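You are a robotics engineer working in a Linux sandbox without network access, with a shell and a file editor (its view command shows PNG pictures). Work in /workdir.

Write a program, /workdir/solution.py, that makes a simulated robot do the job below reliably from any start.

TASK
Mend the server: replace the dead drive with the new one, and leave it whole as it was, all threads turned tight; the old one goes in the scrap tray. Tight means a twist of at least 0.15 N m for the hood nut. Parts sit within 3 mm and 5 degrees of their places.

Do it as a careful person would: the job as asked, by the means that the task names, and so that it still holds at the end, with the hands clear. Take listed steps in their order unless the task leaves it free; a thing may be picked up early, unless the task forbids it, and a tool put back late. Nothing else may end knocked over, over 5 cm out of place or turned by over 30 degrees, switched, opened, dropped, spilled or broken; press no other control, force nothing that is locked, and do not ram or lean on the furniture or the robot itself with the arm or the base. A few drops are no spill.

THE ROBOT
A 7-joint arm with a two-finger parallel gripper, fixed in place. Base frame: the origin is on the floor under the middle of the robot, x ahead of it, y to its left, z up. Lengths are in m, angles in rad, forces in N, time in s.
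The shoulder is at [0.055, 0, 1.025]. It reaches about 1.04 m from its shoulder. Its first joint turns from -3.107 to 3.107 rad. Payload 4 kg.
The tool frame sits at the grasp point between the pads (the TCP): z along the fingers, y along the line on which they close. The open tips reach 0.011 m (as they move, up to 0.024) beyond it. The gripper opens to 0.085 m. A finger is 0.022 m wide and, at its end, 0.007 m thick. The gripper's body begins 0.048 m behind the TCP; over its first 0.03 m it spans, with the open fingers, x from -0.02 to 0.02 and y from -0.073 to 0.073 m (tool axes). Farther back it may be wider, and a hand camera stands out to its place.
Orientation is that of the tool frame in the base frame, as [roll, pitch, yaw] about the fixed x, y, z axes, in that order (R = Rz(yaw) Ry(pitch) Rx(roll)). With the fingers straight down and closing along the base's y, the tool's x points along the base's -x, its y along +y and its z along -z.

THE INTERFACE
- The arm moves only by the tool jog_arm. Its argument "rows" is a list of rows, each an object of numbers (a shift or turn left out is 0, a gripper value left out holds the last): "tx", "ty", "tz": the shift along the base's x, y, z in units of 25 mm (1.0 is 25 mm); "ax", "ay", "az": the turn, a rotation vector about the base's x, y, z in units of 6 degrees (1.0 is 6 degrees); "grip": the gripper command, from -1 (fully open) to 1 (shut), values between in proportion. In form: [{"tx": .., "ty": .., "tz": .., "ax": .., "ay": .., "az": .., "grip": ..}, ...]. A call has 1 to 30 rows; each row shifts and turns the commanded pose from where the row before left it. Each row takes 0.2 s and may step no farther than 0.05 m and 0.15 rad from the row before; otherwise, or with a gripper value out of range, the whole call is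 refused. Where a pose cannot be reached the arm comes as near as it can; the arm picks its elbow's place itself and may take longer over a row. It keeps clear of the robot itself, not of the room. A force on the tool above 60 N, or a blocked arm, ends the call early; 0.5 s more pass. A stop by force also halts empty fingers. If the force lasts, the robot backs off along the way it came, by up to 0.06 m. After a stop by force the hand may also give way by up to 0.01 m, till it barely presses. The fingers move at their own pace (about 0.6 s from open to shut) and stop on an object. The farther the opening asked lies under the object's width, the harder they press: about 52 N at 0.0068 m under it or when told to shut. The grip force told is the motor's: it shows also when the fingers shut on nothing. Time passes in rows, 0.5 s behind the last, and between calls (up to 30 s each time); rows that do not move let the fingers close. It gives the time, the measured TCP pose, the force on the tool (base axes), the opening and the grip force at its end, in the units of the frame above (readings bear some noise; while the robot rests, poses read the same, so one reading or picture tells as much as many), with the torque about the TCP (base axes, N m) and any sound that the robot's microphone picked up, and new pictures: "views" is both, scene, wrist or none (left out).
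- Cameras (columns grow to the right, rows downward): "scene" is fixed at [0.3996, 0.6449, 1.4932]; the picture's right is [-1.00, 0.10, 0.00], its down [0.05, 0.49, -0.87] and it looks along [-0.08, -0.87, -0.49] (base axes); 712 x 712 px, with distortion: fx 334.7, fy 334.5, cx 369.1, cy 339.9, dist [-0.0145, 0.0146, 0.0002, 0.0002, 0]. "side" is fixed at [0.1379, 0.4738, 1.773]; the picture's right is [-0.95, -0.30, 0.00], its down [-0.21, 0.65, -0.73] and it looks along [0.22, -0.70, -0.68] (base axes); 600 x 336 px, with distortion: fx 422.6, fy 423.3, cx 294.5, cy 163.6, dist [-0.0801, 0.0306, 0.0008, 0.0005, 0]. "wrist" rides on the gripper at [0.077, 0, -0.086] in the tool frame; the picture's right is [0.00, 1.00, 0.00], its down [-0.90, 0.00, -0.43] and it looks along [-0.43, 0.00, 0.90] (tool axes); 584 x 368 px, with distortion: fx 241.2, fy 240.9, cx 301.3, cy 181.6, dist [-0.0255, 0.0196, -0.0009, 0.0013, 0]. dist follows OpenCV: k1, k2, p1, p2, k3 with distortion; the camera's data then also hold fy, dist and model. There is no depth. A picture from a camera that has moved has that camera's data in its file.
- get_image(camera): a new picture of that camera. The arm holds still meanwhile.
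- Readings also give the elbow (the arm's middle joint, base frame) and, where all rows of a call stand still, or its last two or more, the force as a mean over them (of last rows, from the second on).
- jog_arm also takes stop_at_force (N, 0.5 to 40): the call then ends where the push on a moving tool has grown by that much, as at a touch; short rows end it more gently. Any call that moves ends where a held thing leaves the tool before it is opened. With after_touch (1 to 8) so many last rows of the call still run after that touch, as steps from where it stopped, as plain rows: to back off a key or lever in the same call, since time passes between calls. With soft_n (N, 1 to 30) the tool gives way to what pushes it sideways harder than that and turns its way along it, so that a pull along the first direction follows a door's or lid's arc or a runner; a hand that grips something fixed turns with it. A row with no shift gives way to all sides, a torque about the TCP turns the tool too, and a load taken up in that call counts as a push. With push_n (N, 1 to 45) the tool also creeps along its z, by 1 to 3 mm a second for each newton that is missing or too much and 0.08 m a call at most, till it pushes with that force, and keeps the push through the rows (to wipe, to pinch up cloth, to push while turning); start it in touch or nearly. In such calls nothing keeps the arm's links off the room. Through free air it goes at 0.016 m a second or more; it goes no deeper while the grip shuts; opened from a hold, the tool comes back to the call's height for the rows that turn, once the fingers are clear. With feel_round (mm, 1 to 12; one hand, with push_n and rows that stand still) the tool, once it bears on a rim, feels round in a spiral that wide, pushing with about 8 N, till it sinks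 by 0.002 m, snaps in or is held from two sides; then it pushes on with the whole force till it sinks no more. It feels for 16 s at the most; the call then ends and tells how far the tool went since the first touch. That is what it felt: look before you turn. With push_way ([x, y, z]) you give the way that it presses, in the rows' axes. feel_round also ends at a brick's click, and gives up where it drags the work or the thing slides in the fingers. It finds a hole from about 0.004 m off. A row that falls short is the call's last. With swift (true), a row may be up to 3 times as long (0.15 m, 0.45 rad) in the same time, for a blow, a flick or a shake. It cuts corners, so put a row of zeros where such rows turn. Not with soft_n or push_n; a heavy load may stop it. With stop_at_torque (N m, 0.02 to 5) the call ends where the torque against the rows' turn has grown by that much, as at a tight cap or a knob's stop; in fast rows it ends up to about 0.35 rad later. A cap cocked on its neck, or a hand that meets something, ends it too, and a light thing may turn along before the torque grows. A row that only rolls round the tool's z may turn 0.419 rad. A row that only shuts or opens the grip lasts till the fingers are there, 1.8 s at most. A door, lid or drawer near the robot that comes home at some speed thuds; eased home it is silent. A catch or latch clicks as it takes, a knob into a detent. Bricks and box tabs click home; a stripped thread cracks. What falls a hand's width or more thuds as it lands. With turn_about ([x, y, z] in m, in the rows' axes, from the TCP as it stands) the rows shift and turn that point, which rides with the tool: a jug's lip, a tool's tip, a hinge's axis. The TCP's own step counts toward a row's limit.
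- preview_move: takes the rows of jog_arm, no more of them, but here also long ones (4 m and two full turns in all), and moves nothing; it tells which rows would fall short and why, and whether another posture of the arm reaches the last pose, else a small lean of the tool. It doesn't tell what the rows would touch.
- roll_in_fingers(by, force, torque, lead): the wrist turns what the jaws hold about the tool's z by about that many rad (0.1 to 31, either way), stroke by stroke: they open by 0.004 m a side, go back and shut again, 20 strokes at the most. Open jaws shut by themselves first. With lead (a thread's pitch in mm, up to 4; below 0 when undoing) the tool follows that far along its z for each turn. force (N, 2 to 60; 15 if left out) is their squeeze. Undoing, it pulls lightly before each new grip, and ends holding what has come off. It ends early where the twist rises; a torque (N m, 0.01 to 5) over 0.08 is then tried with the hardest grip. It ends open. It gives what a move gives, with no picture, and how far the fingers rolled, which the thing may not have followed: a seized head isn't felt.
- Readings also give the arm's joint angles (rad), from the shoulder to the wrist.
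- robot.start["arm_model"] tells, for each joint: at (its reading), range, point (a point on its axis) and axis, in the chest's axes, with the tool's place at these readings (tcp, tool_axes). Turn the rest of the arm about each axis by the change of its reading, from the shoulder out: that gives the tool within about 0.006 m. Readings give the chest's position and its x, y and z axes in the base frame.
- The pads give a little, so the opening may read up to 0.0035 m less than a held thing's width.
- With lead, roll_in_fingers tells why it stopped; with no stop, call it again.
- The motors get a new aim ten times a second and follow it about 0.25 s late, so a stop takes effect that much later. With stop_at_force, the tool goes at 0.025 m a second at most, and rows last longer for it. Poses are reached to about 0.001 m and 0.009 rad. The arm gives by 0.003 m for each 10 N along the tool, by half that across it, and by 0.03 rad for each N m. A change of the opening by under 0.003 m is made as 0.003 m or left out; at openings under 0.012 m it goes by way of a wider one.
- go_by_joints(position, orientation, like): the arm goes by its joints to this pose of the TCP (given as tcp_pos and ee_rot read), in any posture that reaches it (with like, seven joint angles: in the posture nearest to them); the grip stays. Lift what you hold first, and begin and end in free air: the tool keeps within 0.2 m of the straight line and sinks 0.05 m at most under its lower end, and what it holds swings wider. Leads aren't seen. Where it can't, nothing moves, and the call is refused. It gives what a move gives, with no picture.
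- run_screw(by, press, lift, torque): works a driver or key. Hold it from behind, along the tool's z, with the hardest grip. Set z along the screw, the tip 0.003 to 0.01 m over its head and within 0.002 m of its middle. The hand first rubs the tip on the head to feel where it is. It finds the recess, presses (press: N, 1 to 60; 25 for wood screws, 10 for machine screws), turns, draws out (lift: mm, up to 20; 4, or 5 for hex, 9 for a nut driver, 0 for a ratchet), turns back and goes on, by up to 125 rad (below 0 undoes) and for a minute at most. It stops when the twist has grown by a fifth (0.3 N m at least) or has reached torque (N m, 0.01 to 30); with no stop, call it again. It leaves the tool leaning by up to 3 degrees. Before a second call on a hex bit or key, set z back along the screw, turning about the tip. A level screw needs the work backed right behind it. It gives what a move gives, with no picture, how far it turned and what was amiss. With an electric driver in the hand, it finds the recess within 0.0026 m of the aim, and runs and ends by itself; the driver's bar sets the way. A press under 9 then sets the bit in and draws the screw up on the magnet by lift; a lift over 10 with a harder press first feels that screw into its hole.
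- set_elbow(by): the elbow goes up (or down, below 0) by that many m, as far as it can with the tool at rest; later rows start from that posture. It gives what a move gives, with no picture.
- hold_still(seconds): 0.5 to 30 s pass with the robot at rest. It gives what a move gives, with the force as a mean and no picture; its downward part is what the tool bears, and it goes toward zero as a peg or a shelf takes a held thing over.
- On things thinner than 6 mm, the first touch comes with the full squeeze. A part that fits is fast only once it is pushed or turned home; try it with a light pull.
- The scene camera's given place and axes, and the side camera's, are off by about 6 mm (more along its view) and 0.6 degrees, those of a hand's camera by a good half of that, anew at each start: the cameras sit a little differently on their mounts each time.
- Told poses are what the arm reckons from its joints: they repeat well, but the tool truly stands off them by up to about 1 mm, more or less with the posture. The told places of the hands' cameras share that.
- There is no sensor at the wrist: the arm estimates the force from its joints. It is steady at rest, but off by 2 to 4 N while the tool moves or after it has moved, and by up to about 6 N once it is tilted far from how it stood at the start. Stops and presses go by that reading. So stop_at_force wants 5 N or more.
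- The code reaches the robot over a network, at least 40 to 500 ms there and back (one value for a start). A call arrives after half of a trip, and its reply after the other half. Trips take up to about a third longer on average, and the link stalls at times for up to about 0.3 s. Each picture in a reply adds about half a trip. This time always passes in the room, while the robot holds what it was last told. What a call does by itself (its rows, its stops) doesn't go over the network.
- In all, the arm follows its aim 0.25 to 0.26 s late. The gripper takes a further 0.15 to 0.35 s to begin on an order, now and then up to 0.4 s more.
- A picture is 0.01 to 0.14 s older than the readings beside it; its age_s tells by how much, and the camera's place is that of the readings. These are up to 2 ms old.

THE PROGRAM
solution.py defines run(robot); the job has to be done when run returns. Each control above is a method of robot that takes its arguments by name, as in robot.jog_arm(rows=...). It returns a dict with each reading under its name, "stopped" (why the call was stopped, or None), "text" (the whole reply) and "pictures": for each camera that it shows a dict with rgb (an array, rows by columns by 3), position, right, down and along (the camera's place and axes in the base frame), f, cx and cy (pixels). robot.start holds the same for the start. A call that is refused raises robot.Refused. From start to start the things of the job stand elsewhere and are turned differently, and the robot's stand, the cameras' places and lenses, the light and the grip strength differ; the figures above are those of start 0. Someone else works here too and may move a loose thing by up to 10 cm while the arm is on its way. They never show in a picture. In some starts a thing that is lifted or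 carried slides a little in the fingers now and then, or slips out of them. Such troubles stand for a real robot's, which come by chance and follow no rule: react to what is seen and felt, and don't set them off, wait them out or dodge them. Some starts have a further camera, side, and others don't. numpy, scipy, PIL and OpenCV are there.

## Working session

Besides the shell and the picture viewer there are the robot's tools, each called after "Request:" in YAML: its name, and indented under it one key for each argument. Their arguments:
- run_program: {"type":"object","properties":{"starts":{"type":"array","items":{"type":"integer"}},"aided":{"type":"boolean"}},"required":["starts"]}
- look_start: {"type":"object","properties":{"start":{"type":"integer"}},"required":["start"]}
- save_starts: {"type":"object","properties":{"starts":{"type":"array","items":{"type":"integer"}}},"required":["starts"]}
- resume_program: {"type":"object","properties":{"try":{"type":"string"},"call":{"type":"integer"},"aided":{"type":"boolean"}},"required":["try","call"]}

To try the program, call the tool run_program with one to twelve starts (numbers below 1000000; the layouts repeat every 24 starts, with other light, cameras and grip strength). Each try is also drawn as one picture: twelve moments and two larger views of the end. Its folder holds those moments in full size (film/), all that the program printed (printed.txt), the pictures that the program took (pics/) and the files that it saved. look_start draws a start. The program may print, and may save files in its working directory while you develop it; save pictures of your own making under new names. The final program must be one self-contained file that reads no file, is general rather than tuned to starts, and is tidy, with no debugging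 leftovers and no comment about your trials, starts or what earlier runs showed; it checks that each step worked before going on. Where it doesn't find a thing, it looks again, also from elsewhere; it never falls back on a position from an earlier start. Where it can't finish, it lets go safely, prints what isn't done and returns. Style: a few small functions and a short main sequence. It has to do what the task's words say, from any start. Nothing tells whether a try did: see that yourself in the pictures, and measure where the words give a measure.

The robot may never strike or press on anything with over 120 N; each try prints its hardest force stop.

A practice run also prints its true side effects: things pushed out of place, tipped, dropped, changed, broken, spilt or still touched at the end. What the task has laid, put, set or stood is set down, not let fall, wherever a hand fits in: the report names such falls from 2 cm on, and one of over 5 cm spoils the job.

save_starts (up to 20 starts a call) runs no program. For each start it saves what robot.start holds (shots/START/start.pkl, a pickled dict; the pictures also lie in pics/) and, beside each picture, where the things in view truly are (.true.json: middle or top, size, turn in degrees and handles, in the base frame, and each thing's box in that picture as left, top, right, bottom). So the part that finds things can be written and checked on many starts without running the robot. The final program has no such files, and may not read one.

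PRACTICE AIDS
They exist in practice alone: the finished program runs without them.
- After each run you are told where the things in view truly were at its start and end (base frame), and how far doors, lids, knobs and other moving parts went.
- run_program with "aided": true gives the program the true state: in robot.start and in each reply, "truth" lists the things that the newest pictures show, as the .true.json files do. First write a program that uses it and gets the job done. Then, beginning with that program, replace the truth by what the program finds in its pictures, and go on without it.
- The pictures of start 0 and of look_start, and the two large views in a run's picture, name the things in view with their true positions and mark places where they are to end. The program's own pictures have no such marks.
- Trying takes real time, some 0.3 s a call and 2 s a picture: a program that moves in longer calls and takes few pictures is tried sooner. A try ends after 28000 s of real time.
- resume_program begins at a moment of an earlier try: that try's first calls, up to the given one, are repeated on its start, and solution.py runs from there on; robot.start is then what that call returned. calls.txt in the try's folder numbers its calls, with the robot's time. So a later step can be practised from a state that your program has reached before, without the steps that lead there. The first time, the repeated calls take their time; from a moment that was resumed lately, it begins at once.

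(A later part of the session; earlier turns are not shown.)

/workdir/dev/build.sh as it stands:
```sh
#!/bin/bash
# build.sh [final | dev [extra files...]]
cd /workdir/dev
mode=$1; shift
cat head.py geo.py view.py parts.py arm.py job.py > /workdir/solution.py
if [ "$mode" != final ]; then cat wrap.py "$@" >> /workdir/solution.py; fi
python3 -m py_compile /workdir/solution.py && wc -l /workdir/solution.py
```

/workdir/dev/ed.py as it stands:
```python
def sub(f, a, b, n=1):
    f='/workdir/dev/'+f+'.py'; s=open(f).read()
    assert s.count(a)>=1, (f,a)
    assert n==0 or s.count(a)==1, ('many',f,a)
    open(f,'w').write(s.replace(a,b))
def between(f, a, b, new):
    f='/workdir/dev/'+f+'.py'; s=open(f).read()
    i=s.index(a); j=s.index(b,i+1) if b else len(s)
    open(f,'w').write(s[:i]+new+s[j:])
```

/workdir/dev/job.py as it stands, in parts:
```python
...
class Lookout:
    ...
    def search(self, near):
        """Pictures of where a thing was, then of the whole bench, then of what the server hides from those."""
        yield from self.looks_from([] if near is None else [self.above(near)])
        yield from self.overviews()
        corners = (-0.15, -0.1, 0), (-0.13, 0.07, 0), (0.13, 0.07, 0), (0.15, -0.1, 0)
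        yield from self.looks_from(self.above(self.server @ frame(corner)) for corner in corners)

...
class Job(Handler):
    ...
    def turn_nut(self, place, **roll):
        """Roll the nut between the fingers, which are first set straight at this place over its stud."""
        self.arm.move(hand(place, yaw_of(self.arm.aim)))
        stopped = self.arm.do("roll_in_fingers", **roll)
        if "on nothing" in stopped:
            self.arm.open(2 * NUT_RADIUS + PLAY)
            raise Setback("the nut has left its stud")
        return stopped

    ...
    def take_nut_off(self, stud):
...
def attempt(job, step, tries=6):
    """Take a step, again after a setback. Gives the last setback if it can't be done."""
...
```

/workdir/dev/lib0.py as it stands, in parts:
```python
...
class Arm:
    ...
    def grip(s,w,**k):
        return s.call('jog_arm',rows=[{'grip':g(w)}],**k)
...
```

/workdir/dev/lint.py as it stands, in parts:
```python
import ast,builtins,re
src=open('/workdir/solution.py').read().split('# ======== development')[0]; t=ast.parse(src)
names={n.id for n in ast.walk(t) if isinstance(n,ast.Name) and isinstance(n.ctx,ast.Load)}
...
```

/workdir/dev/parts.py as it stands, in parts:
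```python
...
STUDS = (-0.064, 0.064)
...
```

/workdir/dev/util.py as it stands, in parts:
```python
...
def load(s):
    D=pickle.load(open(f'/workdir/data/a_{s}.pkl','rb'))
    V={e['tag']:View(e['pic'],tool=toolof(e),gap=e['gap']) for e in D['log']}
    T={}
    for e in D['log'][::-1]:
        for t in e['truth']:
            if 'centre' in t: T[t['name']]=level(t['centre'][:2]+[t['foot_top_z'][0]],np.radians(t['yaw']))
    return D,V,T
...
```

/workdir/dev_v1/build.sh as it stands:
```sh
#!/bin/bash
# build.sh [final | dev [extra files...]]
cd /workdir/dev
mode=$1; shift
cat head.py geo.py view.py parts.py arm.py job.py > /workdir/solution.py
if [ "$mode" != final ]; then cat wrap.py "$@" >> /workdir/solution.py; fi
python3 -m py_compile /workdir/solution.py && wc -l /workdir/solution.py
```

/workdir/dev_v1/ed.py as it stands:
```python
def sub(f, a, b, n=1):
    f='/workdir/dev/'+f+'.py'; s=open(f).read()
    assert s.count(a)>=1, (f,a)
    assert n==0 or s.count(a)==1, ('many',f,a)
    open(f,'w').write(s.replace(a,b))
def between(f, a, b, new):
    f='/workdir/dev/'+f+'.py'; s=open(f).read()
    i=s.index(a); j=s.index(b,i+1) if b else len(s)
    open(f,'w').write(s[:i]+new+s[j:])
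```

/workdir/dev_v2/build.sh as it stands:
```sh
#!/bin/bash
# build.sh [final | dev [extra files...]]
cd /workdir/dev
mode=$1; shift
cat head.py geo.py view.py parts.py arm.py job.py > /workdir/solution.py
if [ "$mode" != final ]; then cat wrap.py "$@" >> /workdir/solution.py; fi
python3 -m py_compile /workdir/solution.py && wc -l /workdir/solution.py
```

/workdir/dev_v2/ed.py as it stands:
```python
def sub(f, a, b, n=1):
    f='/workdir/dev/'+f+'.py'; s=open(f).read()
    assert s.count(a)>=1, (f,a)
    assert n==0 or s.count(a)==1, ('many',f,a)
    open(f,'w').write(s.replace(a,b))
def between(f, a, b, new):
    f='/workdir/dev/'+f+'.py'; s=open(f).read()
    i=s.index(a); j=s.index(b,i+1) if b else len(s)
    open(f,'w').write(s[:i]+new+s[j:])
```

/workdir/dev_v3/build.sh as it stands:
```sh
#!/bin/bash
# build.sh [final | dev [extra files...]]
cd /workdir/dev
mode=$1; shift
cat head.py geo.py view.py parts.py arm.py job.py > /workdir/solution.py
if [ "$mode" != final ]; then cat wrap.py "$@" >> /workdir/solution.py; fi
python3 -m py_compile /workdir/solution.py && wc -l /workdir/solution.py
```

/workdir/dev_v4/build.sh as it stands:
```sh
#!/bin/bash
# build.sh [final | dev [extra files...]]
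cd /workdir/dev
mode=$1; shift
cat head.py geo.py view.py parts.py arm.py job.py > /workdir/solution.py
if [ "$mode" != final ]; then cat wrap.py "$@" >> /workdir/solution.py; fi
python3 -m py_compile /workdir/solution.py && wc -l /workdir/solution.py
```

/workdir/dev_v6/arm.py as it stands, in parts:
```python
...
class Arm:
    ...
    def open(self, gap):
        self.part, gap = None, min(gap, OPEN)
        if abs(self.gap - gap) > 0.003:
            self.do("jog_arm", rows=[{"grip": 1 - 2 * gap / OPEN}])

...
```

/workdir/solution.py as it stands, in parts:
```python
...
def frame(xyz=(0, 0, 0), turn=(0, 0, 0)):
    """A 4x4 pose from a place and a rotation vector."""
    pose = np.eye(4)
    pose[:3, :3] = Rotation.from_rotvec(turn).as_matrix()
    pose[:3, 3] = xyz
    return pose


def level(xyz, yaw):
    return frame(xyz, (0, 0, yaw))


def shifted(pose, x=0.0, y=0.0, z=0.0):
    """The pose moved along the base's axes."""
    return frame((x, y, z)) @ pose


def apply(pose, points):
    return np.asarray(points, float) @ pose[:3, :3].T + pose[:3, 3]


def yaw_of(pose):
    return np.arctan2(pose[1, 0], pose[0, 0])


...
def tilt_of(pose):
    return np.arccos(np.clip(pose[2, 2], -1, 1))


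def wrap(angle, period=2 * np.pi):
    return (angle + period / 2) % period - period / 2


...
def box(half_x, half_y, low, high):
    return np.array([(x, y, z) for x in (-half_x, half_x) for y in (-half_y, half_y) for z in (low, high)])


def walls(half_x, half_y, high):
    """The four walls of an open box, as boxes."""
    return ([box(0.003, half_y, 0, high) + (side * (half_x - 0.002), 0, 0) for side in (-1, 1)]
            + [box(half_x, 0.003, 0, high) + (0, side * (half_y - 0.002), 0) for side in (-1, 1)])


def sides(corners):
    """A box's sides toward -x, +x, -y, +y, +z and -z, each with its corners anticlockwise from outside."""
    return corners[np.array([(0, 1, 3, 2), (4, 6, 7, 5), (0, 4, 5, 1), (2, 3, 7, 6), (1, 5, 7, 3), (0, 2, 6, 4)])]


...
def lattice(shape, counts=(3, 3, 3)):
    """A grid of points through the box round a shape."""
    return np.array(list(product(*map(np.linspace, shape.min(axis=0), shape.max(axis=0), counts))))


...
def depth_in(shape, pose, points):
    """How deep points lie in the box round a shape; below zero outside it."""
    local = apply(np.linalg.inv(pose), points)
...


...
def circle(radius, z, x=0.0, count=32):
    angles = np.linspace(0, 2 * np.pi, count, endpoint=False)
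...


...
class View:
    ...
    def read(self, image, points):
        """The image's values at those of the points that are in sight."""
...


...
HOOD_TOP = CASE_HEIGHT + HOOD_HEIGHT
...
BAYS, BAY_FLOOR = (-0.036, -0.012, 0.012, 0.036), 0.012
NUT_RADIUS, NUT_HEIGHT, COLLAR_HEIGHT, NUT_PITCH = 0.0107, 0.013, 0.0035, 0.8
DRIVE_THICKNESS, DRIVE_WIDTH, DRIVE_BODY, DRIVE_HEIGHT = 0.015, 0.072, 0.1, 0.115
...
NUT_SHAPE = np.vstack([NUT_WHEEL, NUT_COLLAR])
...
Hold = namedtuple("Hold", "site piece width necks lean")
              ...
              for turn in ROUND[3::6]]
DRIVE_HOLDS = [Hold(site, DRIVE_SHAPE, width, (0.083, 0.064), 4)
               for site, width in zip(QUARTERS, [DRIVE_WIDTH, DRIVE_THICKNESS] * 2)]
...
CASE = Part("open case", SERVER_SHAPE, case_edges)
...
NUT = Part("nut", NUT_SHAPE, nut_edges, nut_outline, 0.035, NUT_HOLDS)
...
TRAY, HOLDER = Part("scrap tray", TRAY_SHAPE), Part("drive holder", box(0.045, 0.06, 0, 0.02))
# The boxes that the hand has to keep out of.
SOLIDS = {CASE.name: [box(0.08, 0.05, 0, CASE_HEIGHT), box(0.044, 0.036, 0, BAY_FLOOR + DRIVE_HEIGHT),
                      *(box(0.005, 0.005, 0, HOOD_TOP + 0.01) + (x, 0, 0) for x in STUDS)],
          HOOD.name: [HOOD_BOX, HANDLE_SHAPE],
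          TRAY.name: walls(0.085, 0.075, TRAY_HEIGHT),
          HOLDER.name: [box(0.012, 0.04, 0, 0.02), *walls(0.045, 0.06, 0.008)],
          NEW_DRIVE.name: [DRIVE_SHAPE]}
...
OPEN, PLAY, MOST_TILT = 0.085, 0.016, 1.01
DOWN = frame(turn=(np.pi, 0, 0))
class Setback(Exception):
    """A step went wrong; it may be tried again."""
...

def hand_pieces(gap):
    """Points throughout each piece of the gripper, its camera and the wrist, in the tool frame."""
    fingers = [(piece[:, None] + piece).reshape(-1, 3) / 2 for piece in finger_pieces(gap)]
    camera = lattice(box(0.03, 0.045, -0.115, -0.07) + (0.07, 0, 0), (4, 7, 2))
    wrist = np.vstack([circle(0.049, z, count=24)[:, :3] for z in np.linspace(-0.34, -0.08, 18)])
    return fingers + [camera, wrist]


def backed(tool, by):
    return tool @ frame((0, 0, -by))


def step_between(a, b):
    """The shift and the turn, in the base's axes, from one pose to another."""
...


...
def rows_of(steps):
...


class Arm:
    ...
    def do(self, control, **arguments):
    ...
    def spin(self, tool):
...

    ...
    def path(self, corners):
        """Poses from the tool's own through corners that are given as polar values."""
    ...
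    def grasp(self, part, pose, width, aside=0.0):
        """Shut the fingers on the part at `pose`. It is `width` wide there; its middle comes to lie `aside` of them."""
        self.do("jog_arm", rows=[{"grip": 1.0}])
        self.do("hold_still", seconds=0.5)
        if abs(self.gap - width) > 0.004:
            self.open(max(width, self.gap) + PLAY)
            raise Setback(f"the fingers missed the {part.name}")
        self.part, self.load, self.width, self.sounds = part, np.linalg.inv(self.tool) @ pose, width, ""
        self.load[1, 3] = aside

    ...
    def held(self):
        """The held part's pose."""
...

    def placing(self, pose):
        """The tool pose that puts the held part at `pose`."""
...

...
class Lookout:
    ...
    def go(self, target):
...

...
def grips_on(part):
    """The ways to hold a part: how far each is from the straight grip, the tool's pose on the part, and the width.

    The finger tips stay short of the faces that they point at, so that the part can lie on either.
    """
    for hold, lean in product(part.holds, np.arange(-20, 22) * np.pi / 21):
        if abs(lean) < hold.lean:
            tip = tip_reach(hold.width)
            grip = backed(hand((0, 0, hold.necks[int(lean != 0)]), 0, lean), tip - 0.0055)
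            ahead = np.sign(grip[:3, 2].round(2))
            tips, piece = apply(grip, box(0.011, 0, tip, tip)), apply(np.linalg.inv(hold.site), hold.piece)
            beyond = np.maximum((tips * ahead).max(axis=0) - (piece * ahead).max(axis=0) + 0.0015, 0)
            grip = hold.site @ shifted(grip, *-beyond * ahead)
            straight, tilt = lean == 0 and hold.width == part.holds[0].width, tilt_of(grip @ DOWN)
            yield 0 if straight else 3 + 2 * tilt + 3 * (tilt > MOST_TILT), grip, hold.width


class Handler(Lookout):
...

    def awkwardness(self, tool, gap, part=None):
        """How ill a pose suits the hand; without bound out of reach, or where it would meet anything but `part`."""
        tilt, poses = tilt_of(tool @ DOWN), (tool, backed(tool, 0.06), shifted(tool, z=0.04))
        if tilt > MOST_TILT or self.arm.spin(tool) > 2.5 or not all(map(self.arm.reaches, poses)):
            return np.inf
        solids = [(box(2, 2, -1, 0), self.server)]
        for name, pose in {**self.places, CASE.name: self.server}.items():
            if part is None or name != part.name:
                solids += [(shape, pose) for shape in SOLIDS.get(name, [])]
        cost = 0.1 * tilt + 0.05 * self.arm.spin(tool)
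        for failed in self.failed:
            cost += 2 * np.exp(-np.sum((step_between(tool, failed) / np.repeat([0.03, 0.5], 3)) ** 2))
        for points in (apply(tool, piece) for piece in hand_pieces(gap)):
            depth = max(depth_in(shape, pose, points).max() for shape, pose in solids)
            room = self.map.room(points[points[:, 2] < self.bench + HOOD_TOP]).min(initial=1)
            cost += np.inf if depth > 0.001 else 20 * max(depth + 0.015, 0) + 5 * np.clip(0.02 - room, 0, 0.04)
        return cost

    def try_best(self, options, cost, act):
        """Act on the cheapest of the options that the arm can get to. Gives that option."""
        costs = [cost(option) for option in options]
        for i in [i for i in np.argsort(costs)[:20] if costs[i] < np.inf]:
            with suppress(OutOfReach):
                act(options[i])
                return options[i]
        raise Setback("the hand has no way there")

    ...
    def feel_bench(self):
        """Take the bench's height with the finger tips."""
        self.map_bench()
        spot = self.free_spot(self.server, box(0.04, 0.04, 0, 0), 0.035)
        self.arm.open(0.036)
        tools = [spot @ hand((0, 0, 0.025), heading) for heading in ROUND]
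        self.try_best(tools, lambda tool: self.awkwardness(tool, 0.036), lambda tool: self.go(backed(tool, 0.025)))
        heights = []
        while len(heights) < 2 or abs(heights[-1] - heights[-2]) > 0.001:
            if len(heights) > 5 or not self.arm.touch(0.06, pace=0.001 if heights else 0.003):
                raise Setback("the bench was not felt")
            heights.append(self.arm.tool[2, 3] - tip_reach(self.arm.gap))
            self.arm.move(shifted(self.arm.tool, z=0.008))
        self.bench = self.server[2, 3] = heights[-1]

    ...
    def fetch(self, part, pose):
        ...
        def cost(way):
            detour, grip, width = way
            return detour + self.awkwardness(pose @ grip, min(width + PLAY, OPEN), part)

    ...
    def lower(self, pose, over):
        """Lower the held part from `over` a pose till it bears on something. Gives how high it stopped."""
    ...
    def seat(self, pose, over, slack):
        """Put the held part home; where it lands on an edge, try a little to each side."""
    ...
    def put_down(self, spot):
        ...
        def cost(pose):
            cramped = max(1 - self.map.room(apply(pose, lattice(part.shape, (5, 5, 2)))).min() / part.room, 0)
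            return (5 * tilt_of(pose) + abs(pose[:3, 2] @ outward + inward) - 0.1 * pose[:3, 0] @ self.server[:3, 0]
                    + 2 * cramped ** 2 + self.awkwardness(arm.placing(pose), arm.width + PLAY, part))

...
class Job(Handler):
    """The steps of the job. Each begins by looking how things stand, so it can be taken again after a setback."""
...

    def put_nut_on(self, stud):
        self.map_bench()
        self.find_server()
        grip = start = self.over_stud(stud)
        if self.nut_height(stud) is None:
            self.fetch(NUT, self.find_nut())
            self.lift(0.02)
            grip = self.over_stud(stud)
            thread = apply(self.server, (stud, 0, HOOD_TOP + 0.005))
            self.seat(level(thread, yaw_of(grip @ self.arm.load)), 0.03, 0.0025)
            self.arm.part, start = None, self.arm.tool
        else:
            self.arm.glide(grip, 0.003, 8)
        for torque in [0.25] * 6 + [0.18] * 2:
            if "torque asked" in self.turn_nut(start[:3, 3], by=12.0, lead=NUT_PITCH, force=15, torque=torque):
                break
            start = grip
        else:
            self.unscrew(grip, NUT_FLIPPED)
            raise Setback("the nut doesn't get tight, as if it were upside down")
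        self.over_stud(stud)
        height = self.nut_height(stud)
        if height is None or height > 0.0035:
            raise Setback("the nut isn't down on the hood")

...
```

```bash
cd /workdir && cat runs/036_start77/printed.txt | cut -c1-200 | head; grep -n "> take nut\|> find_nut\|< find_nut\|> fetch\|> put_nut_on\|< find_drive" runs/036_start77/log.txt | cut -c1-200 | tail -30
```

```text
#346 lower: nothing was felt under the new drive
#354 lower: nothing was felt under the new drive
#362 lower: nothing was felt under the new drive
#370 lower: nothing was felt under the new drive
The server is mended.
84:  < find_drive <0.2127,-0.7082,0.7444 y-134.4 t0.000>
305:  > fetch hood <0.3439,-0.5673,0.8235 y-123.6 t0.000>
439:  < find_drive <0.5705,-0.4306,0.7500 y-55.8 t1.546>
482:  < find_drive <0.2122,-0.7082,0.7440 y-134.6 t0.000>
483:  > fetch new drive <0.2122,-0.7082,0.7440 y-134.6 t0.000>
648:  < find_drive <0.3655,-0.3460,0.7402 y-93.1 t0.000>
649:  > fetch new drive <0.3655,-0.3460,0.7402 y-93.1 t0.000>
798:> put_nut_on -0.0640
825:  > find_nut
840:  < find_nut <0.1447,-0.6157,0.7405 y0.0 t0.000>
841:  > fetch nut <0.1447,-0.6157,0.7405 y0.0 t0.000>
843:      > take nut <0.1447,-0.6157,0.7405 y0.0 t0.000> <0.0000,-0.0000,0.0253 y-150.0 t0.000> 0.0214
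983:> put_nut_on 0.0640
1011:  > find_nut
1034:  < find_nut <0.3159,-0.3956,0.7405 y0.0 t0.000>
1035:  > fetch nut <0.3159,-0.3956,0.7405 y0.0 t0.000>
1037:      > take nut <0.3159,-0.3956,0.7405 y0.0 t0.000> <0.0000,-0.0000,0.0253 y-120.0 t0.000> 0.0214
```

```bash
cd /workdir && ls -d runs/03[2-5]_start77; d=$(ls -d runs/03[2-5]_start77 | tail -1); cat $d/printed.txt | cut -c1-200 | head; ls $d | head; ls $d/pics | wc -l; ls $d/film; cat $d/calls.txt | tail -3 | cut -c1-200
```

```text
runs/035_start77
The server is mended.
calls.txt
film
film.png
pics
printed.txt
solution.py
362
00_0s.png
01_43s.png
02_72s.png
03_111s.png
04_162s.png
05_376s.png
06_668s.png
07_830s.png
08_1139s.png
09_1599s.png
10_1785s.png
11_2053s.png
881 2052.2 s preview_move
882 2052.9 s jog_arm
883 2053.0 s get_image
```

```bash
cd /workdir && grep -n "roll_in\|get_image" runs/035_start77/calls.txt | awk '{print $1,$2,$4}' | awk -F: '{print $2}' | sed -n 150,290p | tr '\n' ';' | sed 's/get_image/g/g; s/roll_in_fingers/ROLL/g' | cut -c1-2500; ls runs/035_start77/pics | sed -n 1,6p; cat dev/p.py
```

```text
683 1420.2 g;685 1421.1 g;689 1424.9 g;692 1427.5 g;695 1430.4 g;698 1433.5 g;701 1437.1 g;706 1450.9 g;715 1466.0 g;739 1541.4 ROLL;741 1599.1 ROLL;743 1657.2 ROLL;745 1695.7 ROLL;749 1699.7 g;751 1700.6 g;755 1704.8 g;758 1707.7 g;761 1712.2 g;764 1715.9 g;767 1717.1 g;771 1722.1 g;773 1722.9 g;777 1727.6 g;780 1730.0 g;783 1732.9 g;786 1736.0 g;789 1739.5 g;794 1754.3 g;804 1775.9 g;819 1840.5 ROLL;821 1898.0 ROLL;823 1956.3 ROLL;825 1972.3 ROLL;829 1979.5 g;831 1980.3 g;835 1985.0 g;838 1986.0 g;843 1992.5 g;845 1993.3 g;857 2013.2 g;860 2014.1 g;865 2020.5 g;867 2021.3 g;880 2052.0 g;883 2053.0 g;
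000_scene.json
000_scene.png
000_side.json
000_side.png
000_wrist.json
000_wrist.png
import sys,cv2,numpy as np,pickle,glob
# p.py cols scale run:call[:cam][@crop] | file
cols,sc=int(sys.argv[1]),float(sys.argv[2]); T=[]; R={}
for f in sys.argv[3:]:
    crop=None; lab=f
    if '@' in f: f,c=f.split('@'); crop=list(map(int,c.split(',')))
    if ':' in f:
        a=f.split(':'); run=a[0] if '/' in a[0] else 'runs/'+a[0].replace('_','_start')
        if run not in R: R[run]=pickle.load(open(run+'/rec.pkl','rb'))
        a[1]=next(i for i in range(int(a[1]),len(R[run])) if R[run][i][2]['pictures']); lab=f'{a[0]}:{a[1]}'
        im=cv2.imdecode(R[run][int(a[1])][2]['pictures'][a[2] if len(a)>2 else 'wrist']['rgb'],1)[:,:,::-1].copy()
    else: im=cv2.imread(f)
    if crop: im=im[crop[1]:crop[3],crop[0]:crop[2]]
    im=cv2.resize(im,None,fx=sc,fy=sc,interpolation=cv2.INTER_CUBIC if sc>=1 else cv2.INTER_AREA)
    cv2.putText(im,lab.split('@')[0][-28:],(4,14),0,0.45,(0,255,255),1); T.append(im)
h=max(t.shape[0] for t in T); w=max(t.shape[1] for t in T)
T=[np.pad(t,((0,h-t.shape[0]),(0,w-t.shape[1]),(0,0))) for t in T]
while len(T)%cols: T.append(T[0]*0)
cv2.imwrite('/workdir/pics/a.jpg',np.vstack([np.hstack(T[i:i+cols]) for i in range(0,len(T),cols)]),[1,90])
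```

View /workdir/runs/035_start77/film.png

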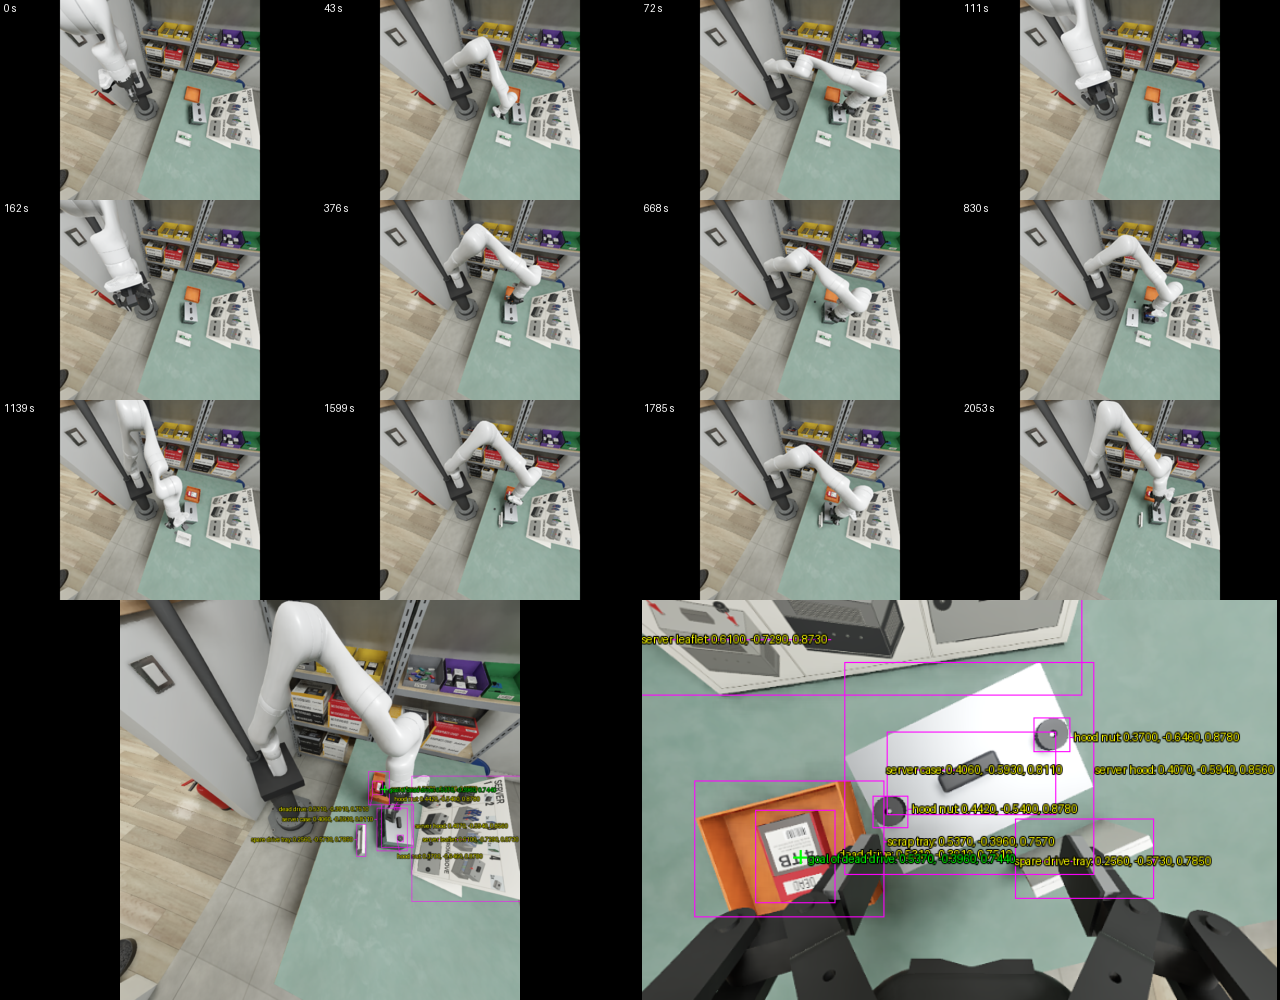

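```bash
cd /workdir && ls runs/035_start77/pics | grep png | sed -n 140,165p | tr '\n' ' '
```

```text
713_wrist.png 716_wrist.png 719_wrist.png 722_wrist.png 725_wrist.png 729_wrist.png 731_wrist.png 735_wrist.png 738_wrist.png 741_wrist.png 744_wrist.png 747_wrist.png 752_wrist.png 761_wrist.png 798_wrist.png 800_wrist.png 804_wrist.png 807_wrist.png 810_wrist.png 813_wrist.png 816_wrist.png 820_wrist.png 822_wrist.png 826_wrist.png 829_wrist.png 832_wrist.png 
```

```bash
cd /workdir && rm -f pics/a.jpg; d=runs/035_start77/pics; python3 dev/p.py 3 0.8 $d/731_wrist.png $d/735_wrist.png $d/738_wrist.png $d/744_wrist.png $d/747_wrist.png $d/752_wrist.png
```

```text
(no output)
```

View /workdir/pics/a.jpg

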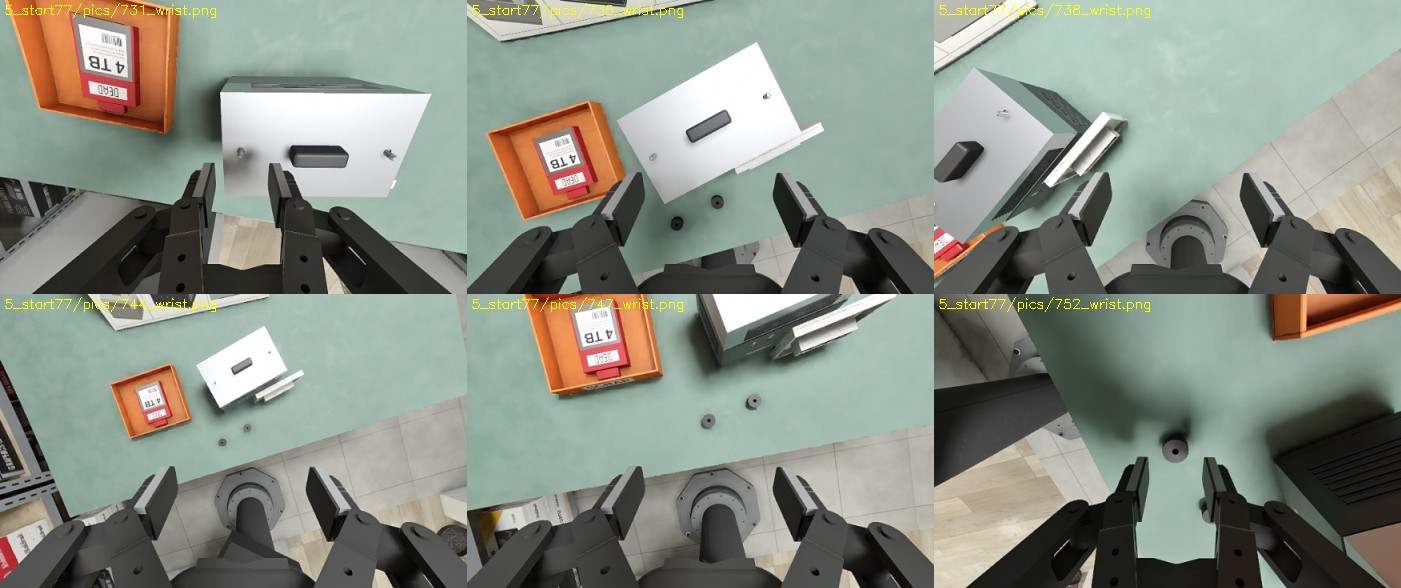

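```bash
cd /workdir && ls runs/035_start77/pics | grep png | sed -n 122,140p | tr '\n' ' '; rm -f pics/a.jpg; d=runs/035_start77/pics; python3 dev/p.py 4 0.6 $(ls $d/*_wrist.png | sed -n 124,139p)
```

```text
570_wrist.png 572_wrist.png 576_wrist.png 579_wrist.png 583_wrist.png 588_wrist.png 597_wrist.png 600_wrist.png 603_wrist.png 606_wrist.png 609_wrist.png 613_wrist.png 615_wrist.png 619_wrist.png 622_wrist.png 625_wrist.png 631_wrist.png 640_wrist.png 713_wrist.png 
```

View /workdir/pics/a.jpg

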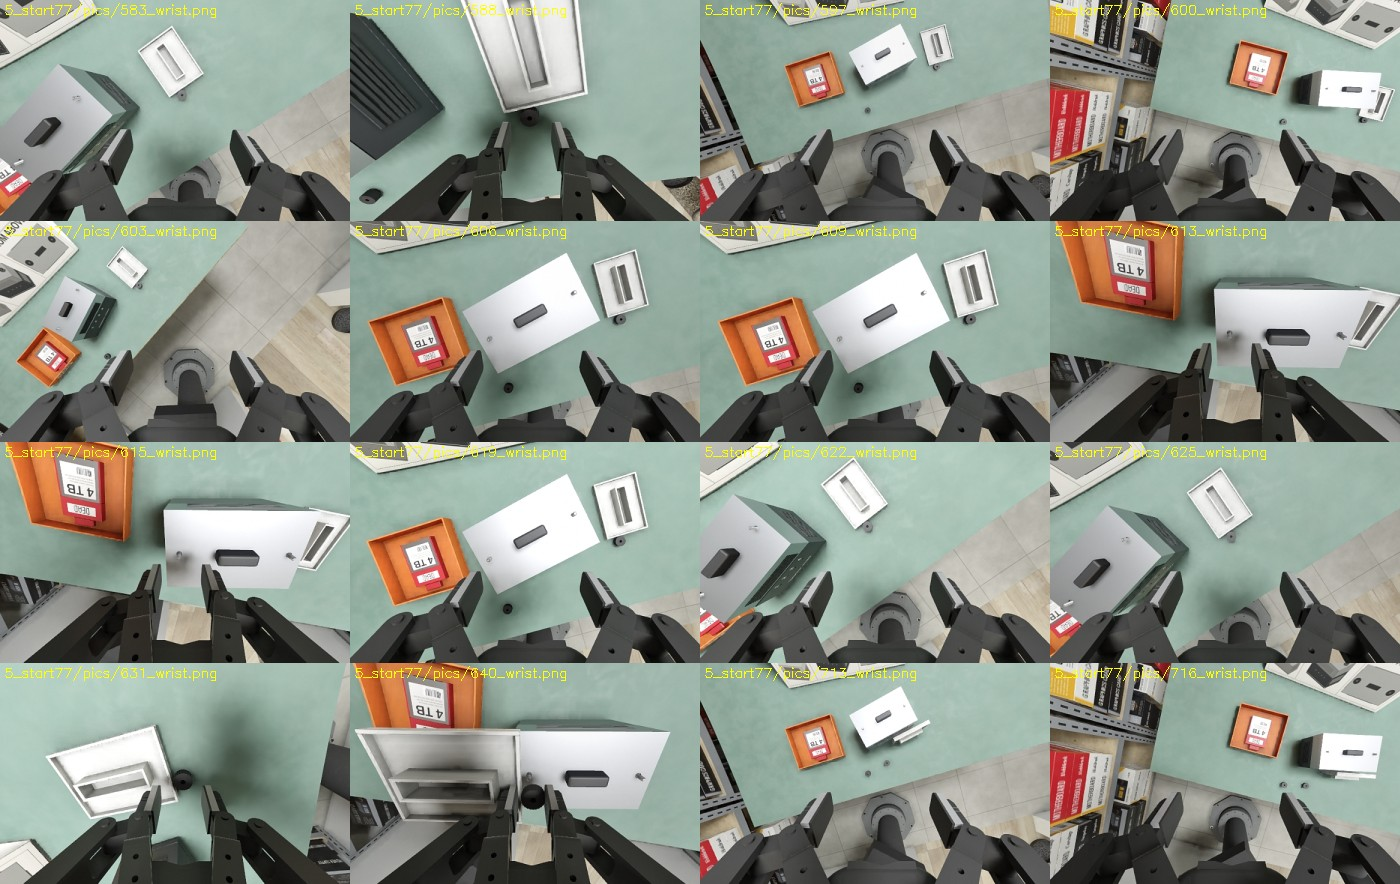

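```bash
cd /workdir && cat > dev/t78.py <<'EOF'
import re,glob,collections,numpy as np
R=collections.defaultdict(list)
for f in sorted(glob.glob('/workdir/runs/0[1-4]*_start*/log.txt')):
    if f.split('/')[-2]<'017': continue
    cur=None
    for l in open(f):
        m=re.search(r'> take (\D+?) <.* ([\d.]+)$',l.rstrip())
        if m: cur=(m.group(1),float(m.group(2)))
        if '> unscrew' in l: cur=('nut off',0.0214)
        if '> scrap_dead' in l: cur=('dead',0.072)
        m=re.search(r'hold_still seconds=0.5 .* gap ([\d.]+)',l)
        if m and cur: R[cur].append(round((float(m.group(1))-cur[1])*1000,1))
for k,v in R.items(): v=sorted(v); print(k,len(v),v[:3],np.median(v),v[-4:])
EOF
python3 dev/t78.py
```

```text
('dead', 0.072) 75 [-58.1, -58.1, -58.1] 0.0 [0.1, 0.1, 0.2, 0.2]
('server', 0.044) 44 [-22.1, -22.1, -22.1] 0.0 [0.0, 0.1, 0.1, 0.1]
('hood', 0.014) 96 [-0.1, -0.1, -0.1] 0.0 [0.1, 0.1, 0.1, 0.1]
('dead drive', 0.06) 22 [11.8, 11.9, 11.9] 12.0 [12.1, 12.1, 12.1, 12.1]
('new drive', 0.06) 24 [-45.2, 11.8, 11.9] 12.0 [12.1, 12.1, 12.1, 12.1]
('nut', 0.0212) 17 [0.1, 0.3, 0.4] 0.4 [0.9, 0.9, 0.9, 0.9]
('nut off', 0.0214) 117 [-0.3, -0.3, -0.2] 0.6 [0.7, 0.7, 0.7, 0.7]
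('new drive', 0.072) 28 [-0.2, -0.2, -0.1] 0.0 [0.0, 0.1, 0.1, 0.1]
('nut', 0.0214) 158 [-11.0, -0.7, -0.3] 0.2 [0.7, 0.7, 1.5, 1.8]
('new drive', 0.015) 7 [-0.3, -0.3, -0.2] -0.2 [-0.2, -0.2, -0.1, 0.1]
('dead drive', 0.072) 4 [0.0, 0.1, 0.1] 0.1 [0.0, 0.1, 0.1, 0.1]
('hood', 0.002) 6 [-0.1, 0.0, 0.0] 0.0 [0.0, 0.0, 0.0, 0.0]
('hood', 0.044) 4 [-0.1, -0.1, -0.1] -0.1 [-0.1, -0.1, -0.1, 0.0]
('nut', 0.013) 16 [-0.3, -0.3, -0.3] -0.2 [0.3, 0.3, 0.3, 0.3]
```

```bash
cd /workdir && cat > /tmp/e.py <<'EOF'
import sys; sys.path.insert(0,'/workdir/dev')
from ed import *
sub('arm','if abs(self.gap - width) > 0.004:','if not -0.004 < self.gap - width < 0.002:')
between('geo','def walls','def sides','''def walls(half_x, half_y, high):
    """The four walls of an open box, as boxes that reach into the ground."""
    return ([box(0.003, half_y, -0.02, high) + (side * (half_x - 0.002), 0, 0) for side in (-1, 1)]
            + [box(half_x, 0.003, -0.02, high) + (0, side * (half_y - 0.002), 0) for side in (-1, 1)])


''')
sub('parts','''DRIVE_HOLDS = [''','''NUT_HOLDS += [Hold(frame(turn=(0, 0, turn)) @ frame((aside, 0, 0)), NUT_SHAPE, 2 * NUT_RADIUS, (0.0067, 0.0067), 0.1)
              for turn in ROUND for aside in (-0.006, 0.006)]
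DRIVE_HOLDS = [''')
sub('parts','box(0.044, 0.036, 0, BAY_FLOOR + DRIVE_HEIGHT)','box(0.044, 0.034, 0, BAY_FLOOR + DRIVE_HEIGHT)')
sub('job','''            straight, tilt = lean == 0 and hold.width == part.holds[0].width, tilt_of(grip @ DOWN)
''','''            straight = lean == 0 and hold.width == part.holds[0].width and not hold.site[:2, 3].any()
            tilt = tilt_of(grip @ DOWN)
''')
between('arm','def hand_pieces','def backed','''def hand_pieces(*gaps):
    """Points throughout each piece of the gripper at these openings, its camera and the wrist, in the tool frame."""
    fingers = [np.vstack([(piece[:, None] + piece).reshape(-1, 3) / 2 for piece in pieces])
               for pieces in zip(*map(finger_pieces, gaps))]
    camera = lattice(box(0.03, 0.045, -0.115, -0.07) + (0.07, 0, 0), (4, 7, 2))
    wrist = np.vstack([circle(0.049, z, count=24)[:, :3] for z in np.linspace(-0.34, -0.08, 18)])
    return fingers + [camera, wrist]


''')
between('job','    def awkwardness','    def try_best','''    def awkwardness(self, tool, width, part=None):
        """How ill a pose suits the hand for a grip so wide; without bound where it would meet anything but `part`."""
        tilt, poses = tilt_of(tool @ DOWN), (tool, backed(tool, 0.06), shifted(tool, z=0.04))
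        if tilt > MOST_TILT or self.arm.spin(tool) > 2.5 or not all(map(self.arm.reaches, poses)):
            return np.inf
        solids = [(shape, pose) for name, pose in {**self.places, CASE.name: self.server}.items()
                  for shape in SOLIDS.get(name, []) if part is None or name != part.name]
        cost = 0.1 * tilt + 0.05 * self.arm.spin(tool)
        for failed in self.failed:
            cost += 2 * np.exp(-np.sum((step_between(tool, failed) / np.repeat([0.03, 0.5], 3)) ** 2))
        for piece in hand_pieces(*np.linspace(width + 0.004, min(width + PLAY, OPEN), 3)):
            points = apply(tool, piece)
            in_things = max(depth_in(shape, pose, points).max() for shape, pose in solids)
            depth = max(in_things, self.bench - points[:, 2].min())
            if depth > 0.001:
                return np.inf
            room = self.map.room(points[points[:, 2] < self.bench + HOOD_TOP]).min(initial=1)
            cost += 20 * max(depth + 0.015, 0) + 500 * max(in_things + 0.003, 0) + 5 * np.clip(0.02 - room, 0, 0.04)
        return cost

''')
sub('job','self.awkwardness(tool, 0.036)','self.awkwardness(tool, 0.02)')
sub('job','self.awkwardness(pose @ grip, min(width + PLAY, OPEN), part)','self.awkwardness(pose @ grip, width, part)')
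sub('job','self.awkwardness(arm.placing(pose), arm.width + PLAY, part)','self.awkwardness(arm.placing(pose), arm.width, part)')
sub('job','''    def put_nut_on(self, stud):''','''    def set_on_thread(self, thread):
        """Set the held nut on the start of its thread; where it lands on the stud's end, the hand feels round."""
        arm = self.arm
        self.go(arm.placing(shifted(thread, z=0.03)))
        landed = self.lower(thread, 0.03)
        stopped = arm.do("jog_arm", rows=rows_of(np.zeros((3, 6))), push_n=8, feel_round=4)
        arm.aim = arm.tool
        if "sank" not in stopped and arm.held[2, 3] - thread[2, 3] > max(landed - 0.002, 0.001):
            raise Setback("the nut doesn't go on its stud")

    def put_nut_on(self, stud):''')
sub('job','''            self.seat(level(thread, yaw_of(grip @ self.arm.load)), 0.03, 0.0025)
            self.arm.part, start = None, self.arm.tool
''','''            self.set_on_thread(level(thread, yaw_of(grip @ self.arm.load)))
            self.arm.part, start = None, self.arm.tool
            grip[:2, 3] = start[:2, 3]
''')
EOF
python3 /tmp/e.py && dev/build.sh dev && python3 dev/lint.py; cat > dev/t79.py <<'EOF'
# grips chosen for a nut that lies against the holder's rim
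import time
src=open('/workdir/solution.py').read(); exec(src[:src.index('# ======== dev')])
import pickle
class R: pass
r=R(); r.start=pickle.load(open('/workdir/shots/5/start.pkl','rb'))
j=Job(r); j.bench=0.74; j.server=level((0.35,-0.55,0.74),np.radians(-124))
j.places[HOLDER.name]=level((0.2127,-0.6582,0.7444),np.radians(-134.4))
class M:
    def room(self,p): return np.ones(p.shape[:-1])
j.map=M()
for place in ((0.0,-0.0707),(0.02,-0.073),(0.0,-0.076),(0,-0.08),(0.0557,0.0),(0.028,0.0),(0.0,-0.1)):
    nut=frame((*apply(j.places[HOLDER.name],(*place,0))[:2],0.74)); t=time.time()
    W=list(grips_on(NUT)); C=[d+j.awkwardness(nut@g,w,NUT) for d,g,w in W]
    print(place,round(time.time()-t,1),[(round(C[i],2),round(tilt_of(W[i][1]@DOWN),2),np.round(W[i][1][:2,3]*1000).tolist(),round(np.degrees(wrap(yaw_of(nut@W[i][1])-yaw_of(j.places[HOLDER.name]),np.pi)))) for i in np.argsort(C)[:3]])
EOF
python3 dev/t79.py
```

```text
1858 /workdir/solution.py
undefined set()
unused set()
attr? set()
long [] 1662
(0.0, -0.0707) 0.3 [(np.float64(3.48), np.float64(0.0), [0.0, 0.0], 74), (np.float64(3.75), np.float64(0.0), [0.0, 0.0], -76), (np.float64(3.82), np.float64(0.0), [-0.0, -0.0], -76)]
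(0.02, -0.073) 0.2 [(np.float64(5.19), np.float64(0.75), [-8.0, 13.0], 74), (np.float64(5.22), np.float64(0.75), [-13.0, 8.0], -76), (np.float64(5.39), np.float64(0.75), [-13.0, 8.0], -76)]
(0.0, -0.076) 0.3 [(np.float64(4.46), np.float64(0.0), [-5.0, 3.0], -76), (np.float64(4.52), np.float64(0.0), [-5.0, 3.0], -76), (np.float64(4.71), np.float64(0.0), [-3.0, 5.0], 74)]
(0, -0.08) 0.3 [(np.float64(2.39), np.float64(0.0), [0.0, 0.0], -76), (np.float64(2.45), np.float64(0.0), [-0.0, -0.0], -76), (np.float64(3.59), np.float64(0.0), [-3.0, 5.0], 74)]
(0.0557, 0.0) 0.2 [(np.float64(3.51), np.float64(0.0), [0.0, -0.0], -16), (np.float64(3.55), np.float64(0.0), [-0.0, 0.0], -16), (np.float64(3.73), np.float64(0.0), [0.0, -0.0], 14)]
(0.028, 0.0) 0.2 [(np.float64(inf), np.float64(2.99), [5.0, 0.0], -46), (np.float64(inf), np.float64(2.84), [8.0, 0.0], -46), (np.float64(inf), np.float64(2.69), [11.0, 0.0], -46)]
(0.0, -0.1) 0.4 [(np.float64(0.58), np.float64(0.0), [0.0, -0.0], 44), (np.float64(0.59), np.float64(0.0), [0.0, 0.0], 74), (np.float64(0.62), np.float64(0.0), [0.0, 0.0], -76)]
```

```bash
cd /workdir && cat > /tmp/e.py <<'EOF'
import sys; sys.path.insert(0,'/workdir/dev')
from ed import *
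sub('arm','''    fingers = [np.vstack([(piece[:, None] + piece).reshape(-1, 3) / 2 for piece in pieces])
               for pieces in zip(*map(finger_pieces, gaps))]
''','''    fingers = [np.vstack([np.linspace(piece[:, None], piece, 9)[1:5].reshape(-1, 3) for piece in pieces])
               for pieces in zip(*map(finger_pieces, gaps))]
''')
sub('parts','''              for turn in ROUND for aside in (-0.006, 0.006)]''','''              for turn in np.arange(24) * np.pi / 12 for aside in (-0.006, -0.003, 0.003, 0.006)]''')
EOF
python3 /tmp/e.py && dev/build.sh dev && sed -i 's/round(C\[i\],2),round(tilt_of(W\[i\]\[1\]@DOWN),2)/float(round(C[i],2)),float(round(tilt_of(W[i][1]@DOWN),2))/' dev/t79.py && python3 dev/t79.py
```

```text
1858 /workdir/solution.py
(0.0, -0.0707) 0.6 [(3.66, 0.0, [-4.0, 4.0], 89), (6.52, 0.0, [-2.0, 2.0], 89), (7.14, 0.75, [-13.0, 8.0], -76)]
(0.02, -0.073) 0.6 [(3.6, 0.0, [-4.0, 4.0], 89), (3.7, 0.0, [-4.0, 4.0], 89), (4.2, 0.0, [-2.0, 2.0], 89)]
(0.0, -0.076) 0.6 [(3.6, 0.0, [-2.0, 2.0], 89), (3.6, 0.0, [-4.0, 4.0], 89), (4.46, 0.0, [-5.0, 3.0], -76)]
(0, -0.08) 0.7 [(2.39, 0.0, [0.0, 0.0], -76), (2.45, 0.0, [-0.0, -0.0], -76), (3.59, 0.0, [-3.0, 5.0], 74)]
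(0.0557, 0.0) 0.5 [(3.67, 0.0, [-4.0, -4.0], -1), (3.74, 0.0, [-4.0, -4.0], -1), (6.54, 0.0, [-2.0, -2.0], -1)]
(0.028, 0.0) 0.4 [(6.25, 0.0, [2.0, 2.0], -1), (6.37, 0.0, [2.0, 2.0], -1), (inf, 0.0, [-2.0, 6.0], 59)]
(0.0, -0.1) 1.4 [(0.58, 0.0, [0.0, -0.0], 44), (0.59, 0.0, [0.0, 0.0], 74), (0.62, 0.0, [0.0, 0.0], -76)]
```

```bash
cd /workdir && cat > dev/x_nut4.py <<'EOF'


def MAIN(robot):
    job = Job(robot)
    for step in (job.survey, job.feel_bench, job.calibrate, job.find_supplies, job.bring_server_near,
                 lambda: job.take_nut_off(STUDS[0]), lambda: job.take_nut_off(STUDS[1]),
                 lambda: job.put_nut_on(STUDS[0]), lambda: job.put_nut_on(STUDS[1])):
        if attempt(job, step, 4):
            return print("failure")
    print("done")
EOF
dev/build.sh dev x_nut4.py
```

```text
1868 /workdir/solution.py
```

Request:
run_program:
  starts: [48,50,52,54]
  aided: true

```text
start 48: the program ran to its end; ended at 1258 s after 299 calls; force stops 0; side effects: none; picture: runs/044_start48/film.png
truly, at the start (base frame, m): server case middle [0.441, -0.473, 0.811], turned -144.0 degrees; server hood middle [0.441, -0.473, 0.856], turned -144.0 degrees; new drive middle [0.247, -0.601, 0.801], turned -135.0 degrees; hood nut middle [0.493, -0.435, 0.878], turned -144.0 degrees; hood nut middle [0.389, -0.51, 0.878], turned -144.0 degrees; scrap tray top [0.573, -0.29, 0.744], turned -135.0 degrees; spare drive tray middle [0.247, -0.601, 0.752], turned -135.0 degrees
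truly, at the end (base frame, m): server case middle [0.441, -0.472, 0.811], turned -144.0 degrees; server hood middle [0.44, -0.473, 0.856], turned -145.0 degrees; new drive middle [0.247, -0.601, 0.801], turned -135.0 degrees; hood nut middle [0.493, -0.435, 0.878], turned 31.0 degrees; hood nut middle [0.389, -0.51, 0.878], turned -142.0 degrees; scrap tray top [0.573, -0.29, 0.744], turned -135.0 degrees; spare drive tray middle [0.247, -0.601, 0.752], turned -135.0 degrees; server leaflet middle [0.556, -0.704, 0.873], turned -120.0 degrees; scrap tray middle [0.573, -0.29, 0.757], turned -135.0 degrees
done

start 50: the program ran to its end; ended at 1398 s after 345 calls; force stops 0; side effects: none; picture: runs/044_start50/film.png
truly, at the start (base frame, m): server case middle [0.459, -0.485, 0.811], turned -136.0 degrees; server hood middle [0.459, -0.485, 0.856], turned -136.0 degrees; new drive middle [0.247, -0.601, 0.801], turned -135.0 degrees; hood nut middle [0.505, -0.44, 0.878], turned -136.0 degrees; hood nut middle [0.414, -0.53, 0.878], turned -136.0 degrees; scrap tray top [0.573, -0.29, 0.744], turned -135.0 degrees; scrap tray middle [0.573, -0.29, 0.757], turned -135.0 degrees
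truly, at the end (base frame, m): server case middle [0.459, -0.485, 0.811], turned -136.0 degrees; server hood middle [0.459, -0.485, 0.856], turned -136.0 degrees; new drive middle [0.247, -0.601, 0.801], turned -135.0 degrees; hood nut middle [0.413, -0.53, 0.878], turned -175.0 degrees; hood nut middle [0.505, -0.441, 0.878], turned 63.0 degrees; scrap tray top [0.573, -0.29, 0.744], turned -135.0 degrees; server leaflet middle [0.541, -0.686, 0.873], turned -137.0 degrees; spare drive tray middle [0.247, -0.601, 0.752], turned -135.0 degrees; scrap tray middle [0.573, -0.29, 0.757], turned -135.0 degrees
#203 line_up: the nut is no longer where it was seen
done

start 52: the program ran to its end; ended at 1237 s after 297 calls; force stops 0; side effects: none; picture: runs/044_start52/film.png
truly, at the start (base frame, m): server case middle [0.2, -0.618, 0.811], turned -168.0 degrees; server hood middle [0.2, -0.618, 0.856], turned -168.0 degrees; new drive middle [-0.05, -0.55, 0.801], turned 180.0 degrees; hood nut middle [0.262, -0.605, 0.878], turned -168.0 degrees; hood nut middle [0.137, -0.632, 0.878], turned -168.0 degrees; scrap tray top [0.4, -0.56, 0.744], turned 180.0 degrees
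truly, at the end (base frame, m): server case middle [0.2, -0.616, 0.811], turned -170.0 degrees; server hood middle [0.199, -0.616, 0.856], turned -170.0 degrees; new drive middle [-0.05, -0.55, 0.801], turned 180.0 degrees; hood nut middle [0.263, -0.604, 0.878], turned -136.0 degrees; hood nut middle [0.137, -0.627, 0.878], turned -79.0 degrees; scrap tray top [0.4, -0.56, 0.744], turned 180.0 degrees; server leaflet middle [0.128, -0.829, 0.873], turned -174.0 degrees; spare drive tray middle [-0.05, -0.55, 0.752], turned 180.0 degrees; scrap tray middle [0.4, -0.56, 0.757], turned 180.0 degrees
done

start 54: the program ran to its end; ended at 1296 s after 300 calls; force stops 0; side effects: none; picture: runs/044_start54/film.png
truly, at the start (base frame, m): server case middle [0.328, -0.495, 0.811], turned -135.0 degrees; server hood middle [0.328, -0.495, 0.856], turned -135.0 degrees; new drive middle [0.194, -0.658, 0.801], turned -135.0 degrees; hood nut middle [0.373, -0.45, 0.878], turned -135.0 degrees; hood nut middle [0.283, -0.541, 0.878], turned -135.0 degrees; scrap tray top [0.518, -0.345, 0.744], turned -135.0 degrees; spare drive tray middle [0.194, -0.658, 0.752], turned -135.0 degrees
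truly, at the end (base frame, m): server case middle [0.327, -0.494, 0.811], turned -135.0 degrees; server hood middle [0.327, -0.494, 0.856], turned -136.0 degrees; new drive middle [0.194, -0.658, 0.801], turned -135.0 degrees; hood nut middle [0.282, -0.54, 0.878], turned 15.0 degrees; hood nut middle [0.372, -0.449, 0.878], turned -160.0 degrees; scrap tray top [0.518, -0.345, 0.744], turned -135.0 degrees; spare drive tray middle [0.194, -0.658, 0.752], turned -135.0 degrees; server leaflet middle [0.564, -0.682, 0.873], turned -150.0 degrees; scrap tray middle [0.518, -0.345, 0.757], turned -135.0 degrees
done
```

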